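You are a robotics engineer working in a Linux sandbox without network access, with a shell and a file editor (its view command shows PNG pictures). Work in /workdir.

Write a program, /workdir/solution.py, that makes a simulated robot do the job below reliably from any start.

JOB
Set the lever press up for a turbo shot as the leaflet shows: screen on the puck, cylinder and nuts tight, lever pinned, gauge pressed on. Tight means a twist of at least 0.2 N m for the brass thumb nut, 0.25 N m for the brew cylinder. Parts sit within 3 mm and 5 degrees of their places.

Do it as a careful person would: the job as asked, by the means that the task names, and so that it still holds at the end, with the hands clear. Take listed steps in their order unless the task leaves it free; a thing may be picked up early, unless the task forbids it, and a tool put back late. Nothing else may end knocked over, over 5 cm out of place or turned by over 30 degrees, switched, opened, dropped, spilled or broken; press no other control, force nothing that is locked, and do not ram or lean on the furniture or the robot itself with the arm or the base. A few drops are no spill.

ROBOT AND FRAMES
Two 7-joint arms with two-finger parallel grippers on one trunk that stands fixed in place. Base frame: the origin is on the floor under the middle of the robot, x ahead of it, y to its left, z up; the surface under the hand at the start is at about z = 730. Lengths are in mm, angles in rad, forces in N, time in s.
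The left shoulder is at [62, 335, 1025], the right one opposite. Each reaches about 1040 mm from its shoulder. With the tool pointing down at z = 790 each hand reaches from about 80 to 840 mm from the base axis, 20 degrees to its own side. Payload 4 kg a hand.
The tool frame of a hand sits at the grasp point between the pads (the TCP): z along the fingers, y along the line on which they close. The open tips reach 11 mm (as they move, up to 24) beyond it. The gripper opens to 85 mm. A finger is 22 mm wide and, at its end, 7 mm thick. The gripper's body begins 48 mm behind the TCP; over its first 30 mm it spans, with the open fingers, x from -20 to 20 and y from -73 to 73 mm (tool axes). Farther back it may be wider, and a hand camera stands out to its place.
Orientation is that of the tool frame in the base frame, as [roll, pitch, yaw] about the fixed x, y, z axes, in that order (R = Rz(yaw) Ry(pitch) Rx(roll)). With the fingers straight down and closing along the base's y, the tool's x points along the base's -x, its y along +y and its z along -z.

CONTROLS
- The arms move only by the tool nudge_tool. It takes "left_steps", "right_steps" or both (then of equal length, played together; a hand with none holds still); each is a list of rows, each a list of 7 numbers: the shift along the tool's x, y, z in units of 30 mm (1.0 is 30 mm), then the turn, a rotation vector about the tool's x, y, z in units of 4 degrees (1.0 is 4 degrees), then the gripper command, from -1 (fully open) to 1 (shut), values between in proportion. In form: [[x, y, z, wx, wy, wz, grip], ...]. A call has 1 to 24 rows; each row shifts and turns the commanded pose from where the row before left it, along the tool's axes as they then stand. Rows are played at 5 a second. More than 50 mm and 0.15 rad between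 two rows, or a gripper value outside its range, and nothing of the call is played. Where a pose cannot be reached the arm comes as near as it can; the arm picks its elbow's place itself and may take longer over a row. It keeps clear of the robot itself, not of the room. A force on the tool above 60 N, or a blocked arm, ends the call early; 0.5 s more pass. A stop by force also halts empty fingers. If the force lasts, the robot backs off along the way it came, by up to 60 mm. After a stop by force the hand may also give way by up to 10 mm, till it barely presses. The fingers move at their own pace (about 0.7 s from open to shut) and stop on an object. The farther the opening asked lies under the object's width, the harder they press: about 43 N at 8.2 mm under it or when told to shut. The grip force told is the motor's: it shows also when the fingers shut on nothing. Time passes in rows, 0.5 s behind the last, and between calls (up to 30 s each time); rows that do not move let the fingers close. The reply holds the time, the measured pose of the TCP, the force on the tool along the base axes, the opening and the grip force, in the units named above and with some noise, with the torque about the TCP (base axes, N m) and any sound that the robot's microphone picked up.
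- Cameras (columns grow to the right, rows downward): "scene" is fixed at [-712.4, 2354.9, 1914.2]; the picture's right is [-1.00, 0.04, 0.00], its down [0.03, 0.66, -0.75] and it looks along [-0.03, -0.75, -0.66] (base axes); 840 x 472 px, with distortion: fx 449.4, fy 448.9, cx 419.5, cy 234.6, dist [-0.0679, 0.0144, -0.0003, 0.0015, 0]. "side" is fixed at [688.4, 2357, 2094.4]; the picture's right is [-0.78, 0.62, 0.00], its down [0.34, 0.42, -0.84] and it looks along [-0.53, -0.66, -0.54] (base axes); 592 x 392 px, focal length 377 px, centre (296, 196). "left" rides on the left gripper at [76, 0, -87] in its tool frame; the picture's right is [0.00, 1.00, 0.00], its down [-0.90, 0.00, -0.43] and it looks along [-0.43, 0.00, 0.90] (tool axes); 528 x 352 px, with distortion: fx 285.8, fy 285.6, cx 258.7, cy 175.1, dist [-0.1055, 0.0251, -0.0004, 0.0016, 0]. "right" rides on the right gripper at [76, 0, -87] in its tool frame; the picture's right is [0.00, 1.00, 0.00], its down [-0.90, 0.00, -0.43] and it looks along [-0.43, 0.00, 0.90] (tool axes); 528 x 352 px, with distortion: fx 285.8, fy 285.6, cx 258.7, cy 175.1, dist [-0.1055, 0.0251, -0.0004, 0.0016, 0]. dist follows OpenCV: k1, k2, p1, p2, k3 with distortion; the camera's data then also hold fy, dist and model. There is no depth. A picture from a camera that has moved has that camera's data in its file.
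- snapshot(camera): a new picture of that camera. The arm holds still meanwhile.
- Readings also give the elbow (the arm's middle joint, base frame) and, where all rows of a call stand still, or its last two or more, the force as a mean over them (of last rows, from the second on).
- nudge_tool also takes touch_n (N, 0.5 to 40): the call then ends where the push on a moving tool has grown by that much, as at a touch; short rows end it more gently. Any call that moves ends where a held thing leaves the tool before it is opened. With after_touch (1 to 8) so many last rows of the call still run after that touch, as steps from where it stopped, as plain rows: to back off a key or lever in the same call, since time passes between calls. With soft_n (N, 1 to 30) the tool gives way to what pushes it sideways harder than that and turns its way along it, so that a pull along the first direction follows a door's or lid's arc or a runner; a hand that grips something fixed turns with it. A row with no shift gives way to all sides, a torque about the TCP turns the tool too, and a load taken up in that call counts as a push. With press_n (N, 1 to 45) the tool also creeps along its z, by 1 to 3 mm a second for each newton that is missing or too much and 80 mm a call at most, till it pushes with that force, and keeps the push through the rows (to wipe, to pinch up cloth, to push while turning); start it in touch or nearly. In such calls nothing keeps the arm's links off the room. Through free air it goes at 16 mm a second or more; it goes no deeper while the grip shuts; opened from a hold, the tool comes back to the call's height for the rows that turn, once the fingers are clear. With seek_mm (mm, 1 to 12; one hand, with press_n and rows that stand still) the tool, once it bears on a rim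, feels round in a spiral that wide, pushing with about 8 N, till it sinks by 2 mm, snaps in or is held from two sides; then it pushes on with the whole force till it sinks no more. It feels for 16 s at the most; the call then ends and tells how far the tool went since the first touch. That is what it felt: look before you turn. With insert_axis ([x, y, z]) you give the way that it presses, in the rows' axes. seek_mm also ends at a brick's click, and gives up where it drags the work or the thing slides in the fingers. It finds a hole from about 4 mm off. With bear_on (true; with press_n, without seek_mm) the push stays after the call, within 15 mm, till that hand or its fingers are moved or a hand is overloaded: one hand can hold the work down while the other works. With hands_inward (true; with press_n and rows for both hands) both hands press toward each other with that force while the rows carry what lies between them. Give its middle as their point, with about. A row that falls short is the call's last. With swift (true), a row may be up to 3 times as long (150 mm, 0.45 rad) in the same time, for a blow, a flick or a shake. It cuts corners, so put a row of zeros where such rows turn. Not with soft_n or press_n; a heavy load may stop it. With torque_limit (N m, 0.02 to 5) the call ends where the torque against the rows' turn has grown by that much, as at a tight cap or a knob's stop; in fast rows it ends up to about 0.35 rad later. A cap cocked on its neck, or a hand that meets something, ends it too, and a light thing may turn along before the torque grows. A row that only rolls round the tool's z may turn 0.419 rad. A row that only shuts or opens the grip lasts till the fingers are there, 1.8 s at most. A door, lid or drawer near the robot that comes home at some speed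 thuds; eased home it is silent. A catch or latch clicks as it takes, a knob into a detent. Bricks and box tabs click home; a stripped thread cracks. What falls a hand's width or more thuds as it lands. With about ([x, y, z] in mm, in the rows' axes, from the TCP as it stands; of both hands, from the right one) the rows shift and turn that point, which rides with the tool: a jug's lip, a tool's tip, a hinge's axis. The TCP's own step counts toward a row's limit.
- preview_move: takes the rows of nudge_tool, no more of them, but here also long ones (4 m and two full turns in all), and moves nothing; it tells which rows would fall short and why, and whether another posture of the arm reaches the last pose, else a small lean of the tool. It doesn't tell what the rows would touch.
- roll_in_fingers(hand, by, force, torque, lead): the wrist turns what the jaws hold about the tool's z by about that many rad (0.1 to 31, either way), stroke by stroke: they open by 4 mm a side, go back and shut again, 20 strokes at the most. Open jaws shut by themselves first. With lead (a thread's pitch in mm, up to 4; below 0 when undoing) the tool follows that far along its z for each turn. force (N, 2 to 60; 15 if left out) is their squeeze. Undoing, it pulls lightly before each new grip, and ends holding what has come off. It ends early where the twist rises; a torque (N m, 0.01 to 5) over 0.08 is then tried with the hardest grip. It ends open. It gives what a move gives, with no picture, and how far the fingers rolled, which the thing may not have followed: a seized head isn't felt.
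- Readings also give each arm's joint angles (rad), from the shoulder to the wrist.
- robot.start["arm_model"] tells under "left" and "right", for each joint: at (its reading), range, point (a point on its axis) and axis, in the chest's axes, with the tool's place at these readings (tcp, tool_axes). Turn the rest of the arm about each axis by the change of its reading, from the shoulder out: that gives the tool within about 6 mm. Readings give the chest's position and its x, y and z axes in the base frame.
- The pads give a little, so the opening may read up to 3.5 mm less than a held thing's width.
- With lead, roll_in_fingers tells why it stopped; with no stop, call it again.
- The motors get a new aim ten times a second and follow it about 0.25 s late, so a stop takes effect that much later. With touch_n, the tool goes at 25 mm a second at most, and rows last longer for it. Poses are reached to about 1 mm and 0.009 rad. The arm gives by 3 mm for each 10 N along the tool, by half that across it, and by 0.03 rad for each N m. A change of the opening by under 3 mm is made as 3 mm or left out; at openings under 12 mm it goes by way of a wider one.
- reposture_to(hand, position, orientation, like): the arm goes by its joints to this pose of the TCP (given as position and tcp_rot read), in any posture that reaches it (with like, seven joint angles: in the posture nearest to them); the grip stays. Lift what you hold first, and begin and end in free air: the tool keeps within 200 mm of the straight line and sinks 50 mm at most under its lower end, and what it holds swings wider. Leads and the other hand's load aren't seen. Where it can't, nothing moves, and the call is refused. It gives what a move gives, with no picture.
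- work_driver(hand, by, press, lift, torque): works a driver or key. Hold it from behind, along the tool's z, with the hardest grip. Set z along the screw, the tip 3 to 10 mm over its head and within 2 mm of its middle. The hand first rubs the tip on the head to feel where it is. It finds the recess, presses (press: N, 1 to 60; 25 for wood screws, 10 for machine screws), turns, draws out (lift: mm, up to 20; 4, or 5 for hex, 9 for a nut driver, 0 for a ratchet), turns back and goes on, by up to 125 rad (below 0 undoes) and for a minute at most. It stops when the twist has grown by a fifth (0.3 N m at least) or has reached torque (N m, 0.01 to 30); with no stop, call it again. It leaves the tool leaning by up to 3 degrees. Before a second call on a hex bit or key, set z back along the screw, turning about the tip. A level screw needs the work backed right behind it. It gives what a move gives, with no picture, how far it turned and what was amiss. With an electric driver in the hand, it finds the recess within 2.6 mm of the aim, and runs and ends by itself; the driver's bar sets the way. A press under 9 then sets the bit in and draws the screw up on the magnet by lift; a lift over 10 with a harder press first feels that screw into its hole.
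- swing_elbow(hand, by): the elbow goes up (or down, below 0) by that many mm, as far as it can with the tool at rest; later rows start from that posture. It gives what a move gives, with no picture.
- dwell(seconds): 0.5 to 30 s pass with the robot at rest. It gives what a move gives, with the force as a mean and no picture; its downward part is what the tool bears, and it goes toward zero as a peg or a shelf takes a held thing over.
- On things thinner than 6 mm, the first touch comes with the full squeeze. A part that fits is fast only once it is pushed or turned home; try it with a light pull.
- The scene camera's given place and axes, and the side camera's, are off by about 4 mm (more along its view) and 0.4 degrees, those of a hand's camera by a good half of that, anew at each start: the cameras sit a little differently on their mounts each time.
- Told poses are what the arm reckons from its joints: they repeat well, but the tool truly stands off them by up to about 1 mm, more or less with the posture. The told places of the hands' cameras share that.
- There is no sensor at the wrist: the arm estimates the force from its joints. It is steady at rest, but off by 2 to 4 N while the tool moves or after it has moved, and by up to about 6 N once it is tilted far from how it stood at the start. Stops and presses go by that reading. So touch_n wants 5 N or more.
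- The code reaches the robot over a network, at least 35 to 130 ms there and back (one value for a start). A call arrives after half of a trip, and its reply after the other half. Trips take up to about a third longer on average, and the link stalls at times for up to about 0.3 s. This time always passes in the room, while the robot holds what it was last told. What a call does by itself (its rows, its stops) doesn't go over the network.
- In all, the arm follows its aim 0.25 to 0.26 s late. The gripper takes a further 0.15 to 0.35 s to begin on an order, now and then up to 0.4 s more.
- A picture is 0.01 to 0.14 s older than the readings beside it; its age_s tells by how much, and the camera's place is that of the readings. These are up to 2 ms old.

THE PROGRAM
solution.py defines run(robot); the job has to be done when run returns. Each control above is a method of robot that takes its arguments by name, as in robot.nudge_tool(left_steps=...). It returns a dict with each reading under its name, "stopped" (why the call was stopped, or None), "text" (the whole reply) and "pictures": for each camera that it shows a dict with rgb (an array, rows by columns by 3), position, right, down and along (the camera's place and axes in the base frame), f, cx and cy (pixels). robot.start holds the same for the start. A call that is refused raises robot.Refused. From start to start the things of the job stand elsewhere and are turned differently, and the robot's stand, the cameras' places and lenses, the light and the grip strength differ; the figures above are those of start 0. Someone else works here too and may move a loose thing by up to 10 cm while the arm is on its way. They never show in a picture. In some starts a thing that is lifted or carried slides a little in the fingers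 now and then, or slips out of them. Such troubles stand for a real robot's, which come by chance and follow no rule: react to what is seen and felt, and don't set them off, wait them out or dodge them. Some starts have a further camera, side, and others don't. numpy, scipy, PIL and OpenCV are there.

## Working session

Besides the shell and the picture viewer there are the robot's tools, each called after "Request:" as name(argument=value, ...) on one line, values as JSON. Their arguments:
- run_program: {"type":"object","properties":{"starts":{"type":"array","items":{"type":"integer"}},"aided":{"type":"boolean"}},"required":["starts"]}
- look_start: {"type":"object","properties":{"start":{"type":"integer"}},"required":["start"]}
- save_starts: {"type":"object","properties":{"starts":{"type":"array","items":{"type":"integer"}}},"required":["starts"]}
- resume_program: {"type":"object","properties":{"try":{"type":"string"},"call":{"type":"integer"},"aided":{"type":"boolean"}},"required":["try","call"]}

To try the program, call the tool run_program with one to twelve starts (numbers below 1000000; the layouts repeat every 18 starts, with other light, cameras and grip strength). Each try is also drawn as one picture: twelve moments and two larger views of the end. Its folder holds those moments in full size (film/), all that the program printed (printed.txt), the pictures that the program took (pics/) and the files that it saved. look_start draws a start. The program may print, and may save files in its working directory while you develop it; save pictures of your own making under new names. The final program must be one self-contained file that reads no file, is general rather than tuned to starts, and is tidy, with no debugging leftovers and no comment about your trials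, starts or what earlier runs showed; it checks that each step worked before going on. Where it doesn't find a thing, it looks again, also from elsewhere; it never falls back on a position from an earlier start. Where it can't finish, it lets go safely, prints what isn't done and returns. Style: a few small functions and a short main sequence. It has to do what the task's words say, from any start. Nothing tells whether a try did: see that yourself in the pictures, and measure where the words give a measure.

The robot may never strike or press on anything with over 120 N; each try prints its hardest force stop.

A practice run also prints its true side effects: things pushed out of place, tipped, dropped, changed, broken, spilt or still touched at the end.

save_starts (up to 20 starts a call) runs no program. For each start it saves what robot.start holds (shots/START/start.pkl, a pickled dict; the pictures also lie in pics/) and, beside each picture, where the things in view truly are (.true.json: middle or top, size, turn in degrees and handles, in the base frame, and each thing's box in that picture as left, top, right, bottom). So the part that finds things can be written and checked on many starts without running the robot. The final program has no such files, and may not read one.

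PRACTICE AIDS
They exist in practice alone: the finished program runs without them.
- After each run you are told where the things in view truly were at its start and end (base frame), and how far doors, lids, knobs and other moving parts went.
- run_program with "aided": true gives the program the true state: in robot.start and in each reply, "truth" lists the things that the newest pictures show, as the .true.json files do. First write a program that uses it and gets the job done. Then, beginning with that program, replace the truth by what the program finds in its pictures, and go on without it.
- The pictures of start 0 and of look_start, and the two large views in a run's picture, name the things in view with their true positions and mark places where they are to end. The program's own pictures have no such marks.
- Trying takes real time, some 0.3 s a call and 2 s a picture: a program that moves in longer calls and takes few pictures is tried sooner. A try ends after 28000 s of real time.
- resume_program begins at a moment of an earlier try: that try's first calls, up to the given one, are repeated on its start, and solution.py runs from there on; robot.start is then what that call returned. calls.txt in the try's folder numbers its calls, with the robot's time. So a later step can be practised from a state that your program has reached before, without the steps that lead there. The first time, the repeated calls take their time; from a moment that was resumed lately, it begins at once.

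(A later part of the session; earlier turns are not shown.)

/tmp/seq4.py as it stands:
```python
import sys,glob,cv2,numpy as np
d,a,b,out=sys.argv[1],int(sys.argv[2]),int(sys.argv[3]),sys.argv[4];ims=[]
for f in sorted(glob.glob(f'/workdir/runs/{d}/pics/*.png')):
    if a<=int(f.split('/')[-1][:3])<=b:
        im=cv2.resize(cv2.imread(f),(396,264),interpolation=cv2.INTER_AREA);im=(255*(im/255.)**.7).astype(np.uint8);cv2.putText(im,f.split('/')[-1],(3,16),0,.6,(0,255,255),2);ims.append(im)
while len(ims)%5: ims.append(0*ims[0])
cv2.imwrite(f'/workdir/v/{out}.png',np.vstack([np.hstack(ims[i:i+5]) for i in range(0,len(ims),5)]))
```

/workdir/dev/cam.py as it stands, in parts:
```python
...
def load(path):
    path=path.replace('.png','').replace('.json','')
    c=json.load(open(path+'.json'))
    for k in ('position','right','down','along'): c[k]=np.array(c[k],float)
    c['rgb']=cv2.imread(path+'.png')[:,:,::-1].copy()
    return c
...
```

View /workdir/v/a.png

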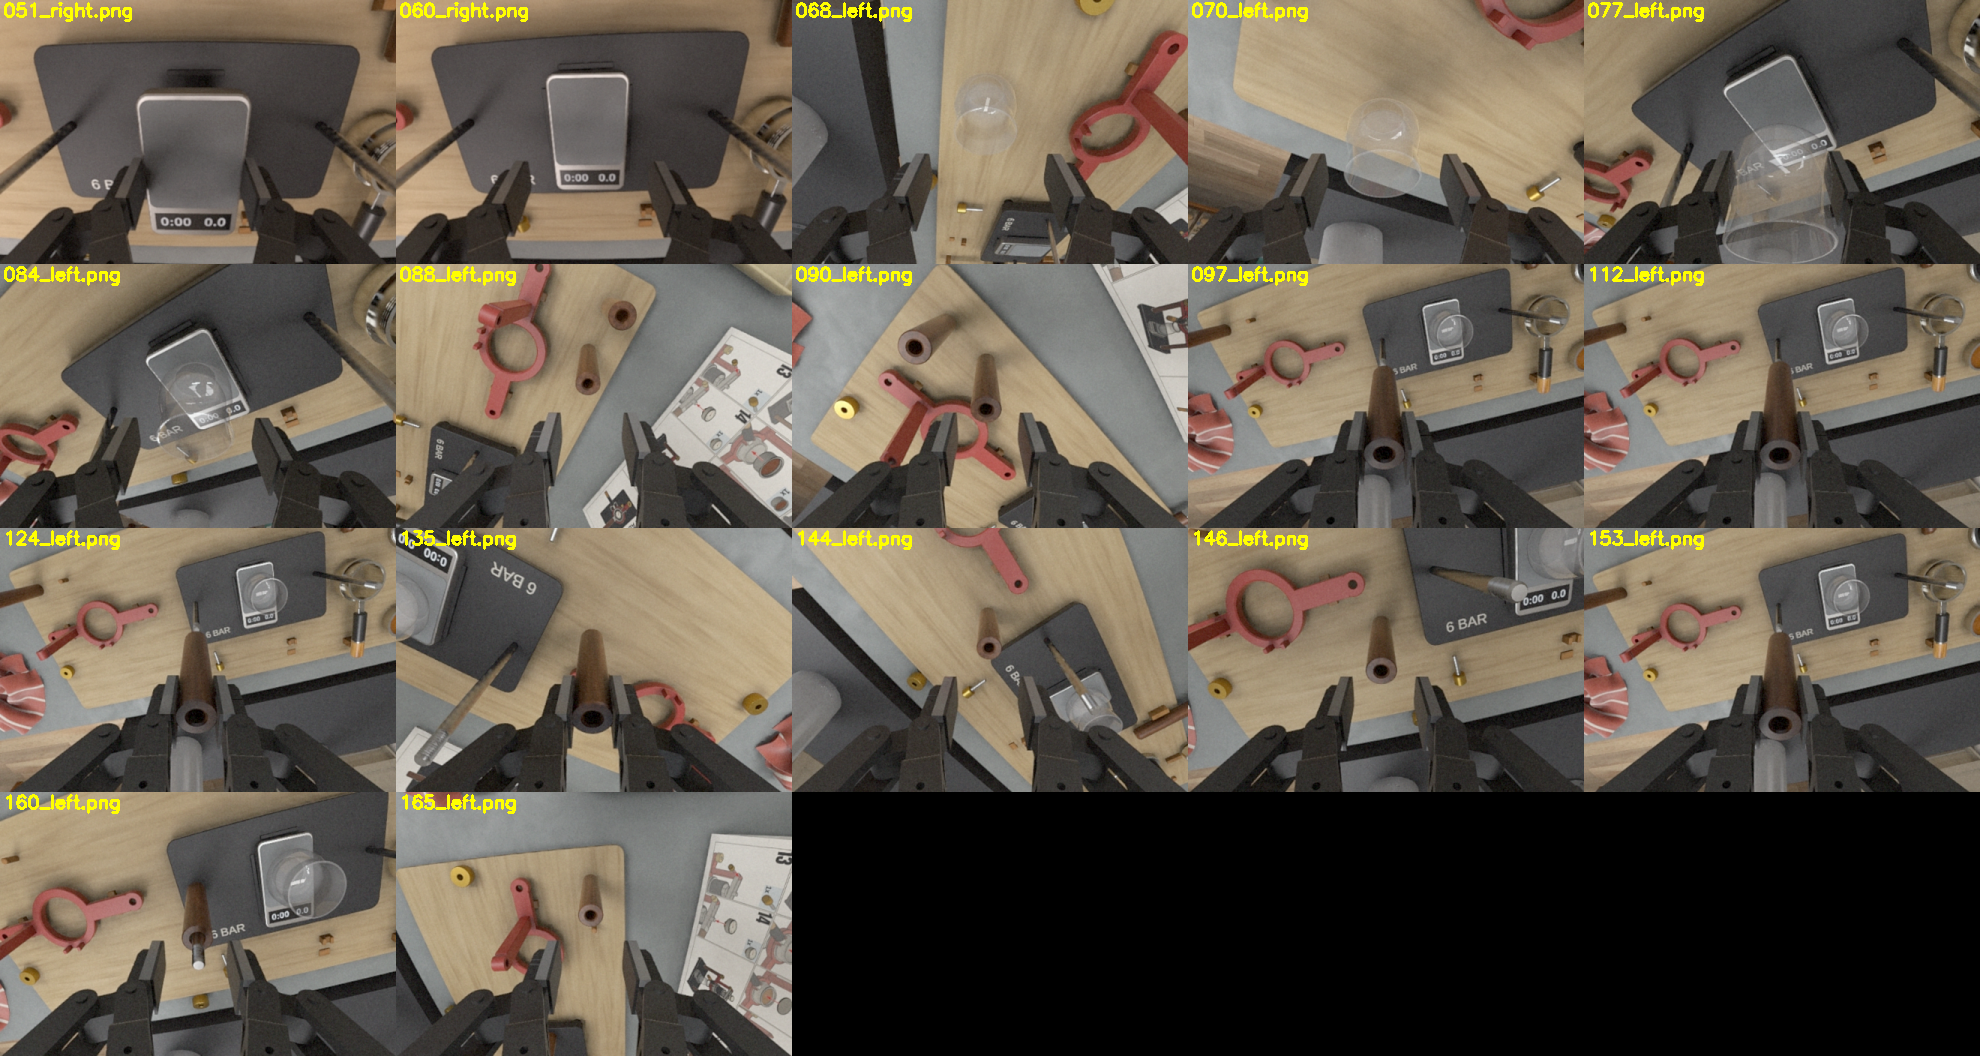

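View /workdir/v/b.png

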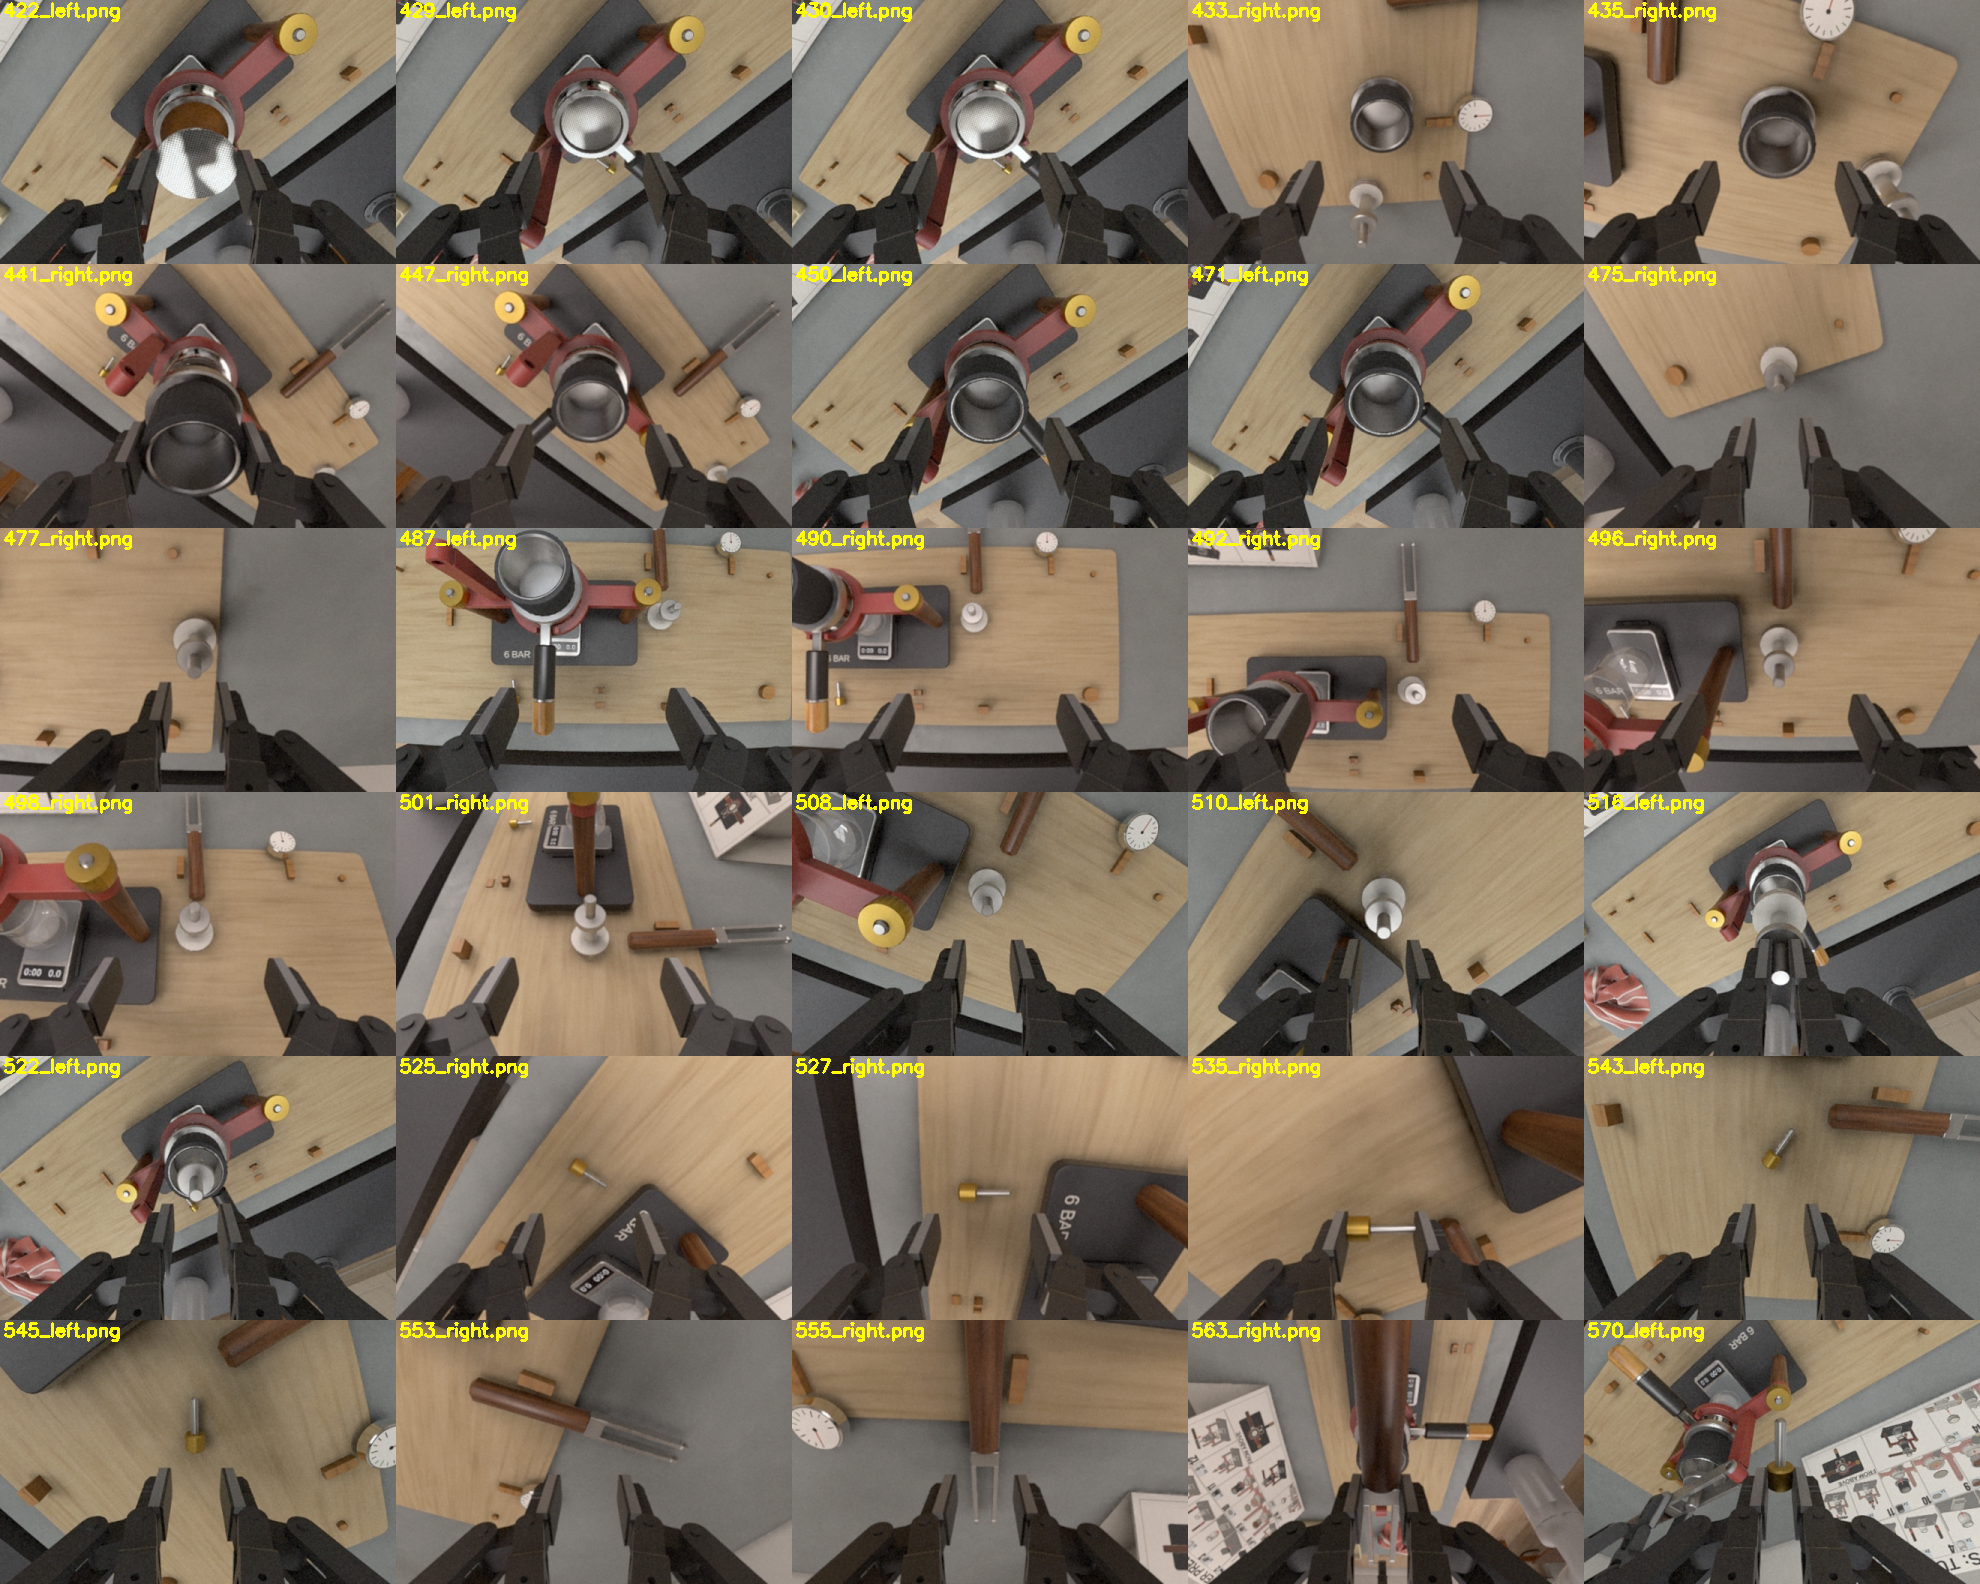

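```bash
cd /workdir; sed -n 425,470p runs/058_start211/calls.txt | cut -c1-220; cat runs/058_start211/pics/508_left.json | head -c 900; ls dev; cat dev/stub.sh; cat src/g_view.py | sed -n 95,220p
```

```text
425 1030.9 s reposture_to
426 1033.7 s nudge_tool
427 1033.8 s snapshot
428 1036.3 s nudge_tool
429 1036.4 s snapshot
430 1037.5 s nudge_tool
431 1040.8 s nudge_tool
432 1042.1 s nudge_tool
433 1043.5 s nudge_tool
434 1047.6 s nudge_tool
435 1051.0 s nudge_tool
436 1052.9 s reposture_to
437 1056.7 s nudge_tool
438 1056.8 s snapshot
439 1060.4 s nudge_tool
440 1064.3 s nudge_tool
441 1064.4 s snapshot
442 1065.9 s nudge_tool
443 1066.0 s snapshot
444 1069.6 s nudge_tool
445 1073.2 s reposture_to
446 1077.5 s nudge_tool
447 1077.5 s snapshot
448 1081.4 s nudge_tool
449 1081.5 s snapshot
450 1088.2 s nudge_tool
451 1092.0 s nudge_tool
452 1092.0 s snapshot
453 1095.4 s nudge_tool
454 1097.6 s reposture_to
455 1112.0 s nudge_tool
456 1115.0 s nudge_tool
457 1119.8 s nudge_tool
458 1119.8 s snapshot
459 1122.9 s nudge_tool
460 1122.9 s snapshot
461 1123.9 s nudge_tool
462 1127.3 s nudge_tool
463 1128.6 s nudge_tool
464 1130.1 s nudge_tool
465 1134.2 s nudge_tool
466 1134.2 s snapshot
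467 1136.8 s nudge_tool
468 1141.8 s nudge_tool
469 1143.1 s dwell
470 1144.2 s nudge_tool
{"position": [493.6, -21.4, 1000.3], "right": [0.4221, -0.9065, -0.0016], "down": [-0.8185, -0.3819, 0.4292], "along": [-0.3897, -0.1798, -0.9032], "f": 285.8, "cx": 258.7, "cy": 175.1, "fy": 285.6, "dist": [-0.1055, 0.0251, -0.0004, 0.0016, 0], "model": "radial", "age_s": 0.048}__pycache__
aid.py
an1.py
an10.py
an2.py
an3.py
an4.py
an5.py
an6.py
an7.py
an8.py
an9.py
arm0.py
b_solid_old.py
build.sh
bundle.py
cam.py
camstats.py
cand_053.py
cand_053_copy.py
cand_058.py
close.py
crop.py
data.py
dims.py
drop.py
dry.py
dry2.py
dsum.py
edit.py
ends.py
fallback_041.py
geo.py
lib0.py
load.py
m2.pkl
models0.py
mont.py
par.sh
pinch.py
probe.py
rv.py
rv2.py
stub.sh
sub.py
sum.sh
t_bias.py
t_bias2.py
t_find.py
t_grasp.py
t_load.py
t_pads.py
t_pads2.py
t_rub.py
t_search.py
t_wood.py
truth_table.py
why.py
wrap.py
#!/bin/bash
# stub.sh 'args' : solution.py = logging wrapper
printf "import sys; sys.path.insert(0,'/workdir/dev')\nimport wrap\ndef run(robot): wrap.run(robot%s)\n" "${1:+, $1}" > /workdir/solution.py; cat /workdir/solution.py
        points, tangents = map(np.vstack, zip(*(part.outline(self.camera[:3, 3]) for part in parts)))
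        seen = self.shows(points, things)
        points, tangents = points[seen], tangents[seen]
        along = unit(self.project(points + 0.2 * tangents) - self.project(points))
        return points, along[:, ::-1] * [-1, 1]

    def patches(self, parts, things):
        """For each paint, some visible points of the parts that have it, and how much it counts."""
        points, paints = map(np.concatenate, zip(*(part.patches(self.camera[:3, 3]) for part in parts)))
        for paint in np.unique(paints):
            own = points[paints == paint]
            step = len(own) // 60 + 1
            own = own[::step][self.shows(own[::step], things)]
            if len(own):
                yield paint, own, np.sqrt(len(own) * step)

    def edges(self):
        """Each pixel's edge normal with its angle doubled, about 1 long on a clear edge."""
        gx, gy = (cv2.Sobel(self.image, -1, *order) / 8 for order in ((1, 0), (0, 1)))
        xx, yy, xy = (gx * gx).sum(axis=2), (gy * gy).sum(axis=2), (gx * gy).sum(axis=2)
        strongest = cv2.dilate(xx + yy, np.ones((3, 3))) + (1.5 + 0.008 * self.image[..., 0]) ** 2
        return np.dstack([xx - yy, 2 * xy]) / strongest[..., None]

    @functools.lru_cache(48)
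    def edge_map(self, blur):
        return cv2.GaussianBlur(self.edges, (0, 0), blur) * float(np.hypot(1, blur / 1.2)) if blur else self.edges

    def edges_near(self, pixels, normals, reach):
        """How far along each normal the picture has an edge, and how sure that is."""
        steps = np.arange(-reach - 1, reach + 1.1, 0.5)
        across = pixels[:, None] + normals[:, None] * steps[:, None]
        along = normals[:, None, ::-1] * [1, -1]
        profile = sum(sample(self.image, (across + k * along).clip(0, self.size - 1)) for k in (-1, 0, 1)) / 3
        slope = np.linalg.norm(profile[:, 2:] - profile[:, :-2], axis=2)
        before, here, after, steps = slope[:, :-2], slope[:, 1:-1], slope[:, 2:], steps[2:-2]
        merit = ((here > before) & (here >= after)) * np.minimum(here, 25) * np.exp(-(steps / reach) ** 2 * 1.4)
        best = np.arange(len(merit)), merit.argmax(axis=1)
        bend = np.minimum(before[best] - 2 * here[best] + after[best], -1e-6)
        offset = steps[best[1]] + (0.25 * (before[best] - after[best]) / bend).clip(-0.5, 0.5)
        return offset, (merit[best] > 0) * ((here[best] - 3) / 10).clip(0, 1)


# ---------------------------------------------------------------- fitting the shapes to pictures

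def motions(frame, steps):
    """Rigid motions from rows of shifts (mm) and turns (degrees) along a frame's axes."""
    moves = np.tile(np.eye(4), (len(steps), 1, 1))
    moves[:, :3, :3] = Rotation.from_rotvec(steps[:, 3:], degrees=True).as_matrix()
    moves[:, :3, 3] = steps[:, :3]
    return frame @ moves @ inv(frame)


def moved(moves, points):
    return points @ moves[:, :3, :3].transpose(0, 2, 1) + moves[:, None, :3, 3]


def fit_edges(parts, views, frame, spread, things=(), step=np.zeros(6), reaches=(3, 2, 2)):
    """Moves the parts as one onto the nearest edges; spread is how free they are along the frame's axes."""
    starts, spread = [inv(motions(frame, step[None])[0]) @ part.pose for part in parts], np.array(spread, float)
    for reach in reaches:
        trials = motions(frame, step + 0.01 * np.eye(6)) @ inv(motions(frame, step[None]))
        slopes, offsets, weights = [np.zeros((0, 6))], [[]], [[]]
        for view in views:
            points, normals = view.outline(parts, [*parts, *things])
            if len(points):
                pixels = view.project(points)
                offset, weight = view.edges_near(pixels, normals, reach)
                slopes.append(((view.project(moved(trials, points)) - pixels) * normals).sum(axis=2).T / 0.01)
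                offsets.append(offset)
                weights.append(weight)
        slope, offset, weight = map(np.concatenate, (slopes, offsets, weights))
        change = np.zeros(6)
        for _ in range(6):
            trusted = slope.T * weight / (1 + ((offset - slope @ change) / (0.25 * reach)) ** 2) / 2
            change = np.linalg.solve(trusted @ slope + np.diag(spread**-2), trusted @ offset - step / spread**2)
        step = step + change
        for part, start in zip(parts, starts):
            part.pose = motions(frame, step[None])[0] @ start
    return step


def doubled(directions):
    """Directions in a plane with their angles doubled, so that opposite ones are the same."""
    x, y = directions[..., 0], directions[..., 1]
    return np.stack([x * x - y * y, 2 * x * y], axis=-1).astype(np.float32)


def blend(edges, paints):
    return np.sqrt(np.maximum(edges, 0.01) * (0.1 + 0.9 * paints))


def likeness(parts, views, things=(), moves=np.eye(4)[None], blur=0):
    """How well the pictures show the parts' edges and paints (0 to 1), after each of these moves."""
    edges, paints, counts, moves = np.zeros(len(moves)), np.zeros(len(moves)), [10, 1], moves.astype(np.float32)
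    for view in views:
        points, normals = view.outline(parts, [*parts, *things])
        if len(points):
            step = len(points) // 250 + 1
            found = sample(view.edge_map(blur), view.project(moved(moves, points[::step].astype(np.float32))))
            edges += step * found.reshape(len(moves), -1) @ doubled(normals[::step]).ravel()
            counts[0] += len(points)
            for paint, points, weight in view.patches(parts, [*parts, *things]):
                found = sample(view.paints[paint], view.project(moved(moves, points.astype(np.float32))))
                paints += weight * found.mean(axis=1) / 255
                counts[1] += weight
    return blend(edges / counts[0], paints / counts[1])


def fit(parts, views, frame, spread, things=(), blurs=(3, 3, 2, 1.5, 1)):
    """Finds the parts near where they are thought to be, by trying many moves and then fitting the edges."""
    random, spread = np.random.default_rng(0), np.array(spread, float)
    starts, best, scatter = [part.pose for part in parts], np.zeros(6), np.diag(spread**2)
    for blur in blurs:
        steps = np.vstack([best, random.multivariate_normal(best, scatter, 250)])
        moves = motions(frame, steps)
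        merit = likeness(parts, views, things, moves @ inv(moves[0]), blur)
        order = np.argsort(0.004 * ((steps / spread) ** 2).sum(axis=1) - merit)
        best, near = steps[order[0]], steps[order[:20]] - steps[order[0]]
        scatter = 0.7 * near.T @ near / len(near)
        for part, start in zip(parts, starts):
            part.pose = moves[order[0]] @ start
    return fit_edges(parts, views, frame, spread, things, best)
```

```bash
cd /workdir; cat dev/rv2.py | head -60; cat dev/rv.py | head -50; cat dev/t_rub.py | head -50; cat dev/wrap.py; cat dev/dry2.py
```

```text
"""like rv.py for several runs: RUN/call:kinds:zoom"""
import sys; sys.path.insert(0,'/workdir/dev')
from rv import *
ims=[]
for a in sys.argv[1:]:
    r,a=a.split('/');n,kinds,z=(a.split(':')+['',''])[:3];c,v=scene(r,int(n));T=c.things()
    ps=[p for p in T if p.kind in kinds.split(',')] if kinds else [p for p in T if p.kind not in('board','leaflet')]
    if z:
        uv=v.project(apply(ps[0].pose,ps[0].middle));r=int(z);box=(uv[0]-r,uv[1]-r*2/3,uv[0]+r,uv[1]+r*2/3)
    else: box=(0,0,528,352)
    ims.append(draw(v,ps,T,size=750 if len(sys.argv)<6 else 500,box=box))
cv2.imwrite('/workdir/v/a.png',tile(ims,1 if len(ims)==1 else 2 if len(ims)<5 else 3))
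"""python3 dev/rv.py RUN call[:kinds][:zoom] ... -> v/a.png ; pictures of a wrapped run with the state (before that look) drawn in"""
import sys; sys.path.insert(0,'/workdir/dev')
from data import *
import wrap
def rundir(r): return glob.glob(f'/workdir/runs/{r}*')[0] if not r.startswith('/') else r
@functools.lru_cache(1)
def loadrun(r):
    d=rundir(r);L=readlog(d);ST={};f=open(d+'/states.pkl','rb')
    while True:
        try: s=pickle.load(f);ST[s['n']+1]=s
        except EOFError: break
    return L,ST
AM=pickle.load(open('/workdir/shots/71/start.pkl','rb'))['arm_model']
@functools.cache
def woods(r):
    import load
    H,V=getviews(rundir(r));shots.cache_clear();f=load.fit;load.fit=lambda *a:0
    for h in H.values(): load.calibrate(h,V[:12])
    load.fit=f;return [H['left'].wood,H['right'].wood]
def scene(r,n,at_call=None):
    """cell and view of call n"""
    L,ST=loadrun(r);last=next(x for name,k,x in L[n::-1] if 'left_position' in x)
    class R: start=dict(last,arm_model=AM)
    c=Cell(R);st=ST[at_call or n]
    for p,(k,pose,seat,ls) in zip(c.parts,st['parts']): p.pose,p.seat,p.last_seen=pose,seat,ls
    for h,m,(l,hold,g,w) in zip(c.hands,st['mounts'],st['hands']): h.mount=m;h.load=None if l is None else c.parts[l];h.hold=hold;h.grasp=g and Grasp(*g);h.width=w
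    for h,w in zip(c.hands,st.get('woods') or woods(r)): h.wood=w
    side=L[n][1]['camera'];h=c.hands[side=='right'];v=View(h,L[n][2]['pictures'][side]);v.name=str(n);v.truth=L[n][2].get('truth')
    return c,v
if __name__=='__main__':
    ims=[]
    for a in sys.argv[2:]:
        n,kinds,z=(a.split(':')+['',''])[:3];c,v=scene(sys.argv[1],int(n));T=c.things()
        ps=[p for p in T if p.kind in kinds.split(',')] if kinds else [p for p in T if p.kind not in('board','leaflet')]
        if z:
            uv=v.project(apply(ps[0].pose,ps[0].middle));r=int(z);box=(uv[0]-r,uv[1]-r*2/3,uv[0]+r,uv[1]+r*2/3)
        else: box=(0,0,528,352)
        ims.append(draw(v,ps if kinds!='-' else [],T,size=750,box=box))
    cv2.imwrite('/workdir/v/a.png',tile(ims,2 if len(ims)>1 else 1))
import sys,json,glob; sys.path.insert(0,'/workdir/dev')
import wrap
from wrap import P,at,inv,log,np,S
from load import rz,cv2
def run(robot):
    robot=wrap.Robot(robot);S.states=open('states.pkl','wb')
    cell=P.Cell(robot);S.cell=cell;d='/workdir/runs/053_start207/pics/'
    for h in cell.hands:
        V=[]
        for f in sorted(glob.glob(d+f'*{h.side}.json'))[1:7]:
            j=json.load(open(f));j['rgb']=cv2.imread(f[:-4]+'png')[:,:,::-1].copy();V.append(P.View(h,j))
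        P.calibrate(h,V)
    cell['board'].pose=at(533,57,740)@rz(-88);cell['base'].pose=at(545,57,740)@rz(-88)@at(0,8.5)
    for k,x,y,z in [('scale',0,-12,24),('glass',0,0,39),('pillar',-100,0,24),('pillar',100,0,24),('bridge',0,0,134),('nut',-100,0,146),('nut',100,0,146),('portafilter',0,0,123.5),('basket',0,0,146)]:
        P.seat_in_press(cell,next(p for p in cell.parts if p.kind==k and p.pose is None),at(x,y,z))
    h=cell.hands[1];scr=cell['screen'];g=P.GRASPS['screen'][0];h.load,h.grasp,h.hold,h.width=scr,g,inv(g.pose),0
    h.rest();log('rest',h.pose[:3,3]);seat=at(0,0,164)
    def truth(): log('TRUE',wrap.truth('screen'),wrap.truth('basket'),wrap.truth('portafilter'))
    rub=P.rub_in
    def rub2(c,s,w): truth();log('rub',w.round(2));return rub(c,s,w)
    P.rub_in=rub2
    h.slide(at(-4,5,1)@h.aim,2);P.seat_in_press(cell,P.release(h),seat)
    P.verify(cell,h,scr);truth()
    # push it onto the rim again? cannot; rub a seated screen instead
    h=P.rub_in(cell,scr,np.array([0,-1.,0]));P.verify(cell,h,scr);truth()
    P.attempt(cell,P.install,'screen');truth()
    P.attempt(cell,P.recover)
"""dev wrapper: the program of src/ with logging, state dumps and resuming"""
import sys,json,os,time,pickle,traceback
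sys.path.insert(0,'/workdir/dev')
import load as P
from load import np,at,apply,inv,gap,heading,tilt,raised
from aid import NAMES,CENTRE
from lib0 import Rec
P.cv2.setNumThreads(1)
S=type('S',(),{})();S.n=0;S.truth=[];S.t=0;S.pic=0;S.cell=None;S.step=0;S.drop=None;S.dropping=None;S.random=np.random.default_rng(0)
S.file=None
def log(*a): print('%3d %4.0f'%(S.n,S.t),*a,flush=True,file=S.file)
def say(*a):
    print(*a,flush=True,file=S.file)
    if S.file and a[0].startswith('Not done'): print(*a)
P.print=say
class Robot(Rec):
    def __getattr__(s,n):
        f=Rec.__getattr__(s,n)
        def g(**k):
            S.n+=1;cut=False
            if S.drop and n=='nudge_tool' and S.drop[0]+'_steps' in k:
                key=S.drop[0]+'_steps';rows=k[key]
                if S.drop[1]<len(rows):
                    i=S.drop[1];rows=(rows+[[0]*7]*3)[:min(i+4,24)];k[key]=rows[:i]+[[*x[:6],S.drop[2]] for x in rows[i:]];cut=True;S.drop=None
                else: S.drop[1]-=len(rows)
            r=f(**k);S.t=r.get('t',S.t)
            if cut: r=dict(r,stopped='in row n: DROP TEST the held thing left the tool')
            if n=='snapshot': S.pic+=1
            if r.get('truth'): S.truth=r['truth']
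            if r.get('heard'): log('   HEARD',r['heard'])
            st=r.get('stopped')
            if st and 'as much as was asked' not in st and 'torque grew' not in st: log('   STOP',st[8:110])
            if 'short' in r.get('text',''): log('   SHORT',[l[:160] for l in r['text'].split('\n') if 'short' in l])
            return r
        return g
def err(p,pose=None):
    pose=p.pose if pose is None else pose
    if pose is None or p.kind not in CENTRE: return ''
    c=apply(pose,np.array(CENTRE[p.kind],float));T=[x for x in S.truth if NAMES.get(x['name'])==p.kind]
    if not T: return 'e=?'
    x=min(T,key=lambda x:np.linalg.norm(x['centre']-c));e=c-x['centre']
    y='' if p.kind in P.AXES and p.kind!='gauge' else ' y%+.1f'%((heading(pose)-x['yaw']+90)%180-90)
    return 'e=(%.1f %.1f %.1f)%s t%.0f/%.0f'%(*e,y,tilt(pose),x['tilt'])
def wrap(name,after=None,before=None):
    f=getattr(P,name,None)
    if f is None: return
    def g(*a,**k):
        b=before(*a,**k) if before else None
        t=time.process_time();r=f(*a,**k);S.cpu=time.process_time()-t
        if after: after(r,b,*a,**k)
        return r
    setattr(P,name,g)
def dump(tag,*a):
    S.dumps=getattr(S,'dumps',0)+1
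def state(cell):
    return dict(n=S.n,parts=[(p.kind,p.pose,p.seat,p.last_seen) for p in cell.parts],mounts=[h.mount for h in cell.hands],woods=[h.wood for h in cell.hands],
        hands=[(cell.parts.index(h.load) if h.load else None,h.hold,tuple(h.grasp) if h.grasp else None,h.width) for h in cell.hands])
def restore(cell,st):
    for h,w in zip(cell.hands,st['woods']): h.wood=w
    for p,(k,pose,seat,ls) in zip(cell.parts,st['parts']): p.pose,p.seat,p.last_seen=pose,seat,ls
    for h,m,(l,hold,g,w) in zip(cell.hands,st['mounts'],st['hands']): h.mount=m;h.load=None if l is None else cell.parts[l];h.hold=hold;h.grasp=g and P.Grasp(*g);h.width=w
def w_attempt(cell,step,*a):
    S.cell=cell;log('=====',S.step,step.__name__,*a,'pics',S.pic,'cpu %.0f'%time.process_time());pickle.dump(state(cell),open('step%02d.pkl'%S.step,'wb'));S.step+=1
wrap('attempt',before=w_attempt)
def w_look(hand):
    if S.cell: pickle.dump(state(S.cell),S.states);S.states.flush()
wrap('look',before=w_look)
def w_find(r,b,scan,parts,things):
    log('find %.0fs'%S.cpu,'missing',[p.kind for p in parts if p.pose is None],[(p.kind,*p.frame[:3,3].round().astype(int).tolist(),round(tilt(p.pose))) for p in parts if p.pose is not None and p in b] if len(b)<5 else '','true',[truth(p.kind) for p in parts if p.pose is None or len(b)<5 and p in b])
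wrap('find',w_find,lambda scan,parts,things:[p for p in parts if p.pose is None])
wrap('prepare',lambda r,b,cell,part,*a,**k:log('plan',part.kind,r.hand.side,'cost %.2f lean %.0f cpu %.1f'%(r.cost,tilt(r.placed@r.grasp.pose@P.DOWN),S.cpu)))
def w_examine(r,b,cell,hand,part,hover): log('examine',part.kind,'m=%.2f'%S.merit,'d=%.1f/%.1f'%gap(b,part.frame),err(part))
wrap('examine',w_examine,lambda cell,hand,part,hover:part.frame)
wrap('study',lambda r,b,cell,part:log('study',part.kind,b,r,'m=%.2f'%S.ident,part.pose is not None and part.frame[:3,3].round(),err(part),'true',truth(part.kind),'cpu %.0f'%S.cpu),lambda cell,part:part.frame[:3,3].round())
wrap('identify',lambda r,b,*a:setattr(S,'ident',r[0]));S.ident=0
wrap('hand_over',lambda r,b,cell,hand:log('hand_over',hand.side,'->',r.side,r.load.kind,err(r.load)))
wrap('settle',lambda r,b,*a,**k:setattr(S,'merit',r))
def w_take(r,b,cell,part,plan):
    log('took w=%.1f'%plan.hand['opening'])
    if S.dropping and S.dropping(part): S.drop=[plan.hand.side,int(S.random.integers(0,S.rows)),max(1-2*(plan.grasp.width+14)/85,-1)];log('DROP',part.kind,'at row',S.drop[1])
wrap('take',w_take)
def truth(kind): return [(*map(int,x['centre']),x['tilt']) for x in S.truth if NAMES.get(x['name'])==kind]
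def w_load(r,b,cell,hand,views):
    d=inv(b)@hand.hold@at(*hand.load.middle);m=hand.load.middle
    log('load m=%.2f'%P.likeness([hand.load],views,cell.things(hand.load))[0],'d=',((hand.hold@at(*m))[:3,3]-(b@at(*m))[:3,3]).round(1),np.degrees(P.rotvec(hand.hold@inv(b))).round(1),err(hand.load))
wrap('refit_load',w_load,lambda cell,hand,views:hand.hold)
def w_press(r,b,cell,views,point,mate=None):
    B=cell['base'];m=mate or B
    log('press',r,'m=%.2f'%P.likeness(cell.press(),views,cell.things(*cell.press()))[0],'d=',(B.pose-b)[:3,3].round(1),'%.1f'%((heading(B.pose)-heading(b)+180)%360-180),m.kind,err(m),'cpu %.1f'%S.cpu)
wrap('refit_press',w_press,lambda cell,*a,**k:cell['base'].pose)
def w_desc(r,b,hand,place,*a,**k): log('advance left=%.1f'%r,'xyz',(hand.load.pose-place)[:3,3].round(1),'F',hand['force'].round(0))
wrap('advance',w_desc)
wrap('hinge_offset',lambda r,b,cell,views:log('hinge off',r[1][:3,3].round(1),np.degrees(P.rotvec(r[1])).round(1),'m=%.2f'%P.likeness([cell['lever']],views,cell.things(cell['lever']))[0],err(cell['lever'])))
def w_ph(r,b,cell):
    (lr,),(h,),(g,)=r[0];(pr,),(o,),(pg,)=r[1];H=cell['base'].pose@P.HINGE
    log('hinge','lever',h.side,g.pose[:3,3].round(),g.pose[0,0].round(1),'pin cost',pg.cost,'lean %.0f'%tilt(pr[0]@pg.pose@P.DOWN),'room %.0f'%P.room_between(h,H@g.pose,o,pr[0]@pg.pose),'cpu %.1f'%S.cpu)
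wrap('plan_hinge',w_ph)
wrap('viewpoint',lambda r,b,cell,hand,*a:len(a)<5 and log('view',r,'el %.0f'%(tilt(hand.pose@hand.mount)-90)))
def w_misfit(r,b,cell,part,views,mm=0): log('misfit' if len(views)<2 else 'Off %d %s'%(len(views),mm),part.kind,'%.1fmm %.1fdeg m=%.2f'%(r[1],r[2],r[0]),((r[3]@at(*part.middle))-part.frame)[:3,3].round(1),'seat',err(part))
wrap('misfit',w_misfit)
wrap('twist',lambda r,b,hand,*a:log('twist',r,'T',hand['ft_torque'][2],'need %.2f'%a[-1]))
def w_roll(r,b,hand,deg,**k):
    if k: S.turned=getattr(S,'turned',0)+r[0]
    if r[1]: log('roll stop after %.0f of %.0f total %.0f'%(r[0],deg,S.turned),hand['force'].round(0));S.turned=0
wrap('roll',w_roll)
wrap("set_down",lambda r,b,cell,hand,*a:log("set down",b.kind,b.pose is not None and b.frame[:3,3].round(),"cpu %.0f"%S.cpu),lambda cell,hand,*a:hand.load)
wrap("improvise",lambda r,b,cell,part:log("improvise",part.kind,"tilt %.0f"%tilt(part.pose),r and (r.hand.side,round(r.cost,1),r.grasp.width,"lean %.0f->%.0f"%(tilt(r.taken@r.grasp.pose@P.DOWN),tilt(r.grasp.pose@P.DOWN))),"cpu %.0f"%S.cpu))
_press=P.Hand.press
def press(h,d,f,*s,**k):
    a=h.pose;r=_press(h,d,f,*s,**k);log('push',f,k,'moved',(h.pose-a)[:3,3].round(1));return r
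P.Hand.press=press
def run(robot,resume=None,until=None,drops=0,rows=14):
    if 'set' not in dir(type(robot)): S.file=open('log.txt','w')
    robot=Robot(robot);S.states=open('states.pkl','wb');S.random=np.random.default_rng(0 if resume else int(robot.start['pictures']['left']['rgb'].sum()));S.rows=rows
    seen=set()
    def dropping(part):
        new=part not in seen;seen.add(part);return new and S.random.random()<drops
    S.dropping=dropping
    if until: P.STEPS[:]=P.STEPS[:until]
    if not resume: return P.run(robot)
    d,k=resume;robot.start=dict(robot.start)
    robot.start['arm_model']=pickle.load(open('/workdir/shots/71/start.pkl','rb'))['arm_model']
    cell=P.Cell(robot);restore(cell,pickle.load(open(f'/workdir/runs/{d}/step{k:02d}.pkl','rb')));S.step=k
    for _,step,*a in P.STEPS[k:]:
        if not P.attempt(cell,step,*a): break
    P.attempt(cell,P.recover)
wrap('read_needle',lambda r,b,g,views:S.step>18 and log('needle',err(g)))
"""python3 dev/dry2.py starts... : plays the program on a perfect robot with vision stubbed, to find planning errors"""
import sys,os; sys.path.insert(0,'/workdir/dev')
import wrap
from wrap import P,np,pickle,at,S
from scipy.spatial.transform import Rotation
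class Dry:
    Refused=KeyError
    def __init__(s,start): s.start=start; s.r=dict(start); s.r.update(stopped=None,text=''); s.r.pop('pictures'); s.r.pop('truth',0); s.turn=0
    def set(s,h,T): s.r[h+'_position']=T[:3,3].tolist();s.r[h+'_tcp_rot']=Rotation.from_matrix(T[:3,:3]).as_euler('xyz').tolist()
    def nudge_tool(s,**k):
        r=s.r=dict(s.r);r['stopped']=None;r.pop('heard',0)
        for h in('left','right'):
            if h+'_steps' not in k: continue
            T=at(*r[h+'_position']);T[:3,:3]=Rotation.from_euler('xyz',r[h+'_tcp_rot']).as_matrix();rows=k[h+'_steps']
            for w in rows:
                w=np.array(w);pure=np.abs(w[:5]).max()<1e-9
                assert np.linalg.norm(w[:3])*30<=50 and np.radians(np.linalg.norm(w[3:6])*4)<=(.419 if pure else .15),w
                M=P.spun(np.radians(w[3:6]*4));M[:3,3]=w[:3]*30;T=T@M
            hand=S.cell and S.cell.hands[h=='right']
            if k.get('touch_n')==6 and hand.load and s.floor is not None and (over:=((T@hand.hold)[:3,3]-s.floor[0])@s.floor[1])>0: T=at(*-over*s.floor[1])@T;r['stopped']='as much as was asked'
            if 'insert_axis' in k and abs(T[2,:3]@k['insert_axis'])<.3: T=T@at(*np.array(k['insert_axis'])*24)
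            s.set(h,T);r[h+'_opening']=max((1-w[6])*42.5,s.w[h] if w[6]>.99 else 0);r['t']+=.5+.2*len(rows)
            if 'torque_limit' in k:
                s.turn+=1
                if s.turn%2==0: r['stopped']='torque grew'
            r[h+'_ft_torque']=[0,0,.6*(w[6]>.99 and len(rows)==1)*1.5]
            if 'press_n' in k: r['heard']='snap'
        return r
    def reposture_to(s,hand,position,orientation,like):
        s.r=dict(s.r);s.r[hand+'_position']=position;s.r[hand+'_tcp_rot']=orientation;s.r[hand+'_joint angles']=like;return s.r
    def dwell(s,**k): return s.r
class NoRec:
    def __init__(s,r): s._r=r;s.start=r.start;s.Refused=r.Refused
wrap.Rec.__init__=NoRec.__init__;wrap.Rec.__getattr__=lambda s,n:getattr(s._r,n)
def stub(n):
    def find(scan,parts,things):
        F=pickle.load(open(f'/tmp/found{n}.pkl','rb'))
        for p,(k,pose) in zip(S.cell.parts,F):
            if p.pose is None: p.pose=pose
    P.find=find;P.Scan=lambda *a:None;P.calibrate=lambda *a:None
    def look(h): S.pic+=1
    P.look=look;P.settle=lambda *a:setattr(S,'merit',1) or 1;P.read_needle=P.refit_load=P.refit_lever=lambda *a:None;P.refit_press=lambda *a:True;P.hinge_offset=lambda c,v:(c['base'].pose@P.HINGE,at());P.misfit=lambda c,p,v:(1,0,0,p.pose);P.fit=lambda *a:None;P.bed_screen=lambda c,h,s:h
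take,tighten,descend=P.take,P.tighten,P.advance
def take2(cell,part,plan): D.w[plan.hand.side]=plan.grasp.width;return take(cell,part,plan)
def tighten2(cell,part,th): D.w=dict(left=th.grasp.width,right=th.grasp.width);return tighten(cell,part,th)
def descend2(hand,place,entry,way=P.DOWNWARD,*a,**k): D.floor=(place[:3,3],way);return descend(hand,place,entry,way,*a,**k)
P.take,P.tighten,P.advance=take2,tighten2,descend2
way0=P.Cell.way
def way(cell,hand,goal,pace):
    t=P.time.process_time()
    try:
        r=way0(cell,hand,goal,pace);t=P.time.process_time()-t;S.wt=getattr(S,'wt',0)+t
        if t>1.5 or len(r)>70: print('   way %.1fs %d rows'%(t,len(r)),hand.aim[:3,3].round(),goal[:3,3].round())
        return r
    except P.NoWay as e:
        import traceback,collections
        why=collections.Counter()
        rooms=[cell.clearance(hand,[p]) for p in (hand.aim,goal)]
        print('   NOWAY in',[f.name for f in traceback.extract_stack()[-6:-1]],hand.side,hand.load and hand.load.kind,'rooms',np.round(rooms,1))
        for p in(hand.aim,goal): print('     ',p[:3,3].round(),'z',p[:3,2].round(2),'x',p[:3,0].round(2),'ease %.2f'%hand.ease(p),hand.posture(p)[0].round(),hand.posture(p)[1].round(2))
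        pickle.dump((wrap.state(cell),dict(hand.reading),[h.reading for h in cell.hands],hand.side,goal),open(f'/tmp/noway{S.start}.pkl','wb'))
        if os.environ.get('STOP'): raise SystemError
        raise
P.Cell.way=way
os.makedirs('/tmp/dry',exist_ok=True);os.chdir('/tmp/dry')
full=os.environ.get('V');log0=wrap.log
wrap.log=lambda *a: log0(*a) if full or a[0] in('plan','set down','hinge','improvise') else None
for n in map(int,sys.argv[1:]):
    print('#### start',n);S.n=S.pic=S.step=0;S.cell=None;S.start=n;stub(n);D=Dry(pickle.load(open(f'/workdir/shots/{n}/start.pkl','rb')));D.w={};D.floor=None
    with P.contextlib.suppress(SystemError): wrap.run(D)
    print('calls',S.n,'t',round(S.t),'pics',S.pic,'way cpu %.0f'%S.wt);S.wt=0
```

```bash
cd /workdir; sed -n 470,568p runs/058_start211/calls.txt | awk '{printf "%s %s %s | ", $1,$2,substr($4,1,5)}'; echo; python3 /tmp/seq4.py 058_start211 563 630 a; for n in 501_right 508_left 510_left 516_left 522_left 543_left 545_left 570_left 572_left 574_left 576_left 579_left; do python3 -c "
import json;j=json.load(open('runs/058_start211/pics/$n.json'));print('$n',j['position'],j['along'])"; done
```

```text
470 1144.2 nudge | 471 1145.7 nudge | 472 1145.8 snaps | 473 1149.5 nudge | 474 1164.3 nudge | 475 1164.3 snaps | 476 1166.1 nudge | 477 1166.1 snaps | 478 1167.2 nudge | 479 1170.5 nudge | 480 1172.3 nudge | 481 1173.7 nudge | 482 1180.0 nudge | 483 1180.9 nudge | 484 1180.9 snaps | 485 1182.6 nudge | 486 1185.0 nudge | 487 1186.4 dwell | 488 1187.5 nudge | 489 1188.8 nudge | 490 1194.1 nudge | 491 1199.9 nudge | 492 1199.9 snaps | 493 1201.7 nudge | 494 1201.8 snaps | 495 1202.8 nudge | 496 1206.1 nudge | 497 1207.5 nudge | 498 1208.8 nudge | 499 1215.1 nudge | 500 1218.2 nudge | 501 1222.6 nudge | 502 1222.6 snaps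 | 503 1225.2 nudge | 504 1225.2 snaps | 505 1227.1 nudge | 506 1230.4 nudge | 507 1231.6 nudge | 508 1232.9 nudge | 509 1239.4 nudge | 510 1244.3 nudge | 511 1244.4 snaps | 512 1247.2 nudge | 513 1250.5 nudge | 514 1251.3 nudge | 515 1254.0 nudge | 516 1254.8 nudge | 517 1259.7 nudge | 518 1259.7 snaps | 519 1261.5 nudge | 520 1261.5 snaps | 521 1263.3 nudge | 522 1263.3 snaps | 523 1265.1 nudge | 524 1265.2 snaps | 525 1266.9 nudge | 526 1272.3 nudge | 527 1272.3 snaps | 528 1273.7 nudge | 529 1275.8 nudge | 530 1277.1 dwell | 531 1288.0 nudge | 532 1289.1 nudge | 533 1290.6 nudge | 534 1293.0 nudge | 535 1299.5 repos | 536 1300.6 nudge | 537 1302.0 nudge | 538 1302.0 snaps | 539 1306.7 nudge | 540 1308.7 repos | 541 1312.1 nudge | 542 1312.1 snaps | 543 1314.7 nudge | 544 1314.8 snaps | 545 1316.0 nudge | 546 1319.3 nudge | 547 1321.2 nudge | 548 1322.5 nudge | 549 1328.0 nudge | 550 1328.1 snaps | 551 1330.7 nudge | 552 1333.5 nudge | 553 1334.9 dwell | 554 1336.0 nudge | 555 1337.3 nudge | 556 1337.4 snaps | 557 1338.8 nudge | 558 1339.5 nudge | 559 1342.8 nudge | 560 1344.0 nudge | 561 1345.1 nudge | 562 1346.9 nudge | 563 1348.2 nudge | 564 1348.2 snaps | 565 1353.1 nudge | 566 1356.3 nudge | 567 1356.3 snaps | 568 1360.7 nudge | 
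501_right [424.6, -174.2, 971.9] [0.0025, 0.5315, -0.8471]
508_left [493.6, -21.4, 1000.3] [-0.3897, -0.1798, -0.9032]
510_left [478.3, -107.0, 961.0] [-0.3, 0.3075, -0.903]
516_left [483.6, 70.5, 1164.0] [-0.3723, 0.2136, -0.9032]
522_left [484.1, 72.0, 1134.8] [-0.3694, 0.2167, -0.9037]
543_left [424.9, -33.6, 940.9] [0.0357, -0.4284, -0.9029]
545_left [457.9, -42.0, 902.2] [-0.2137, -0.3697, -0.9043]
570_left [331.5, 274.8, 1108.7] [0.5212, -0.3816, -0.7633]
572_left [331.5, 275.0, 1108.6] [0.5207, -0.3815, -0.7637]
574_left [331.5, 275.0, 1108.7] [0.5208, -0.3815, -0.7637]
576_left [331.5, 275.0, 1108.7] [0.5208, -0.3815, -0.7637]
579_left [427.3, 236.8, 1053.9] [-0.4353, -0.6357, -0.6375]
```

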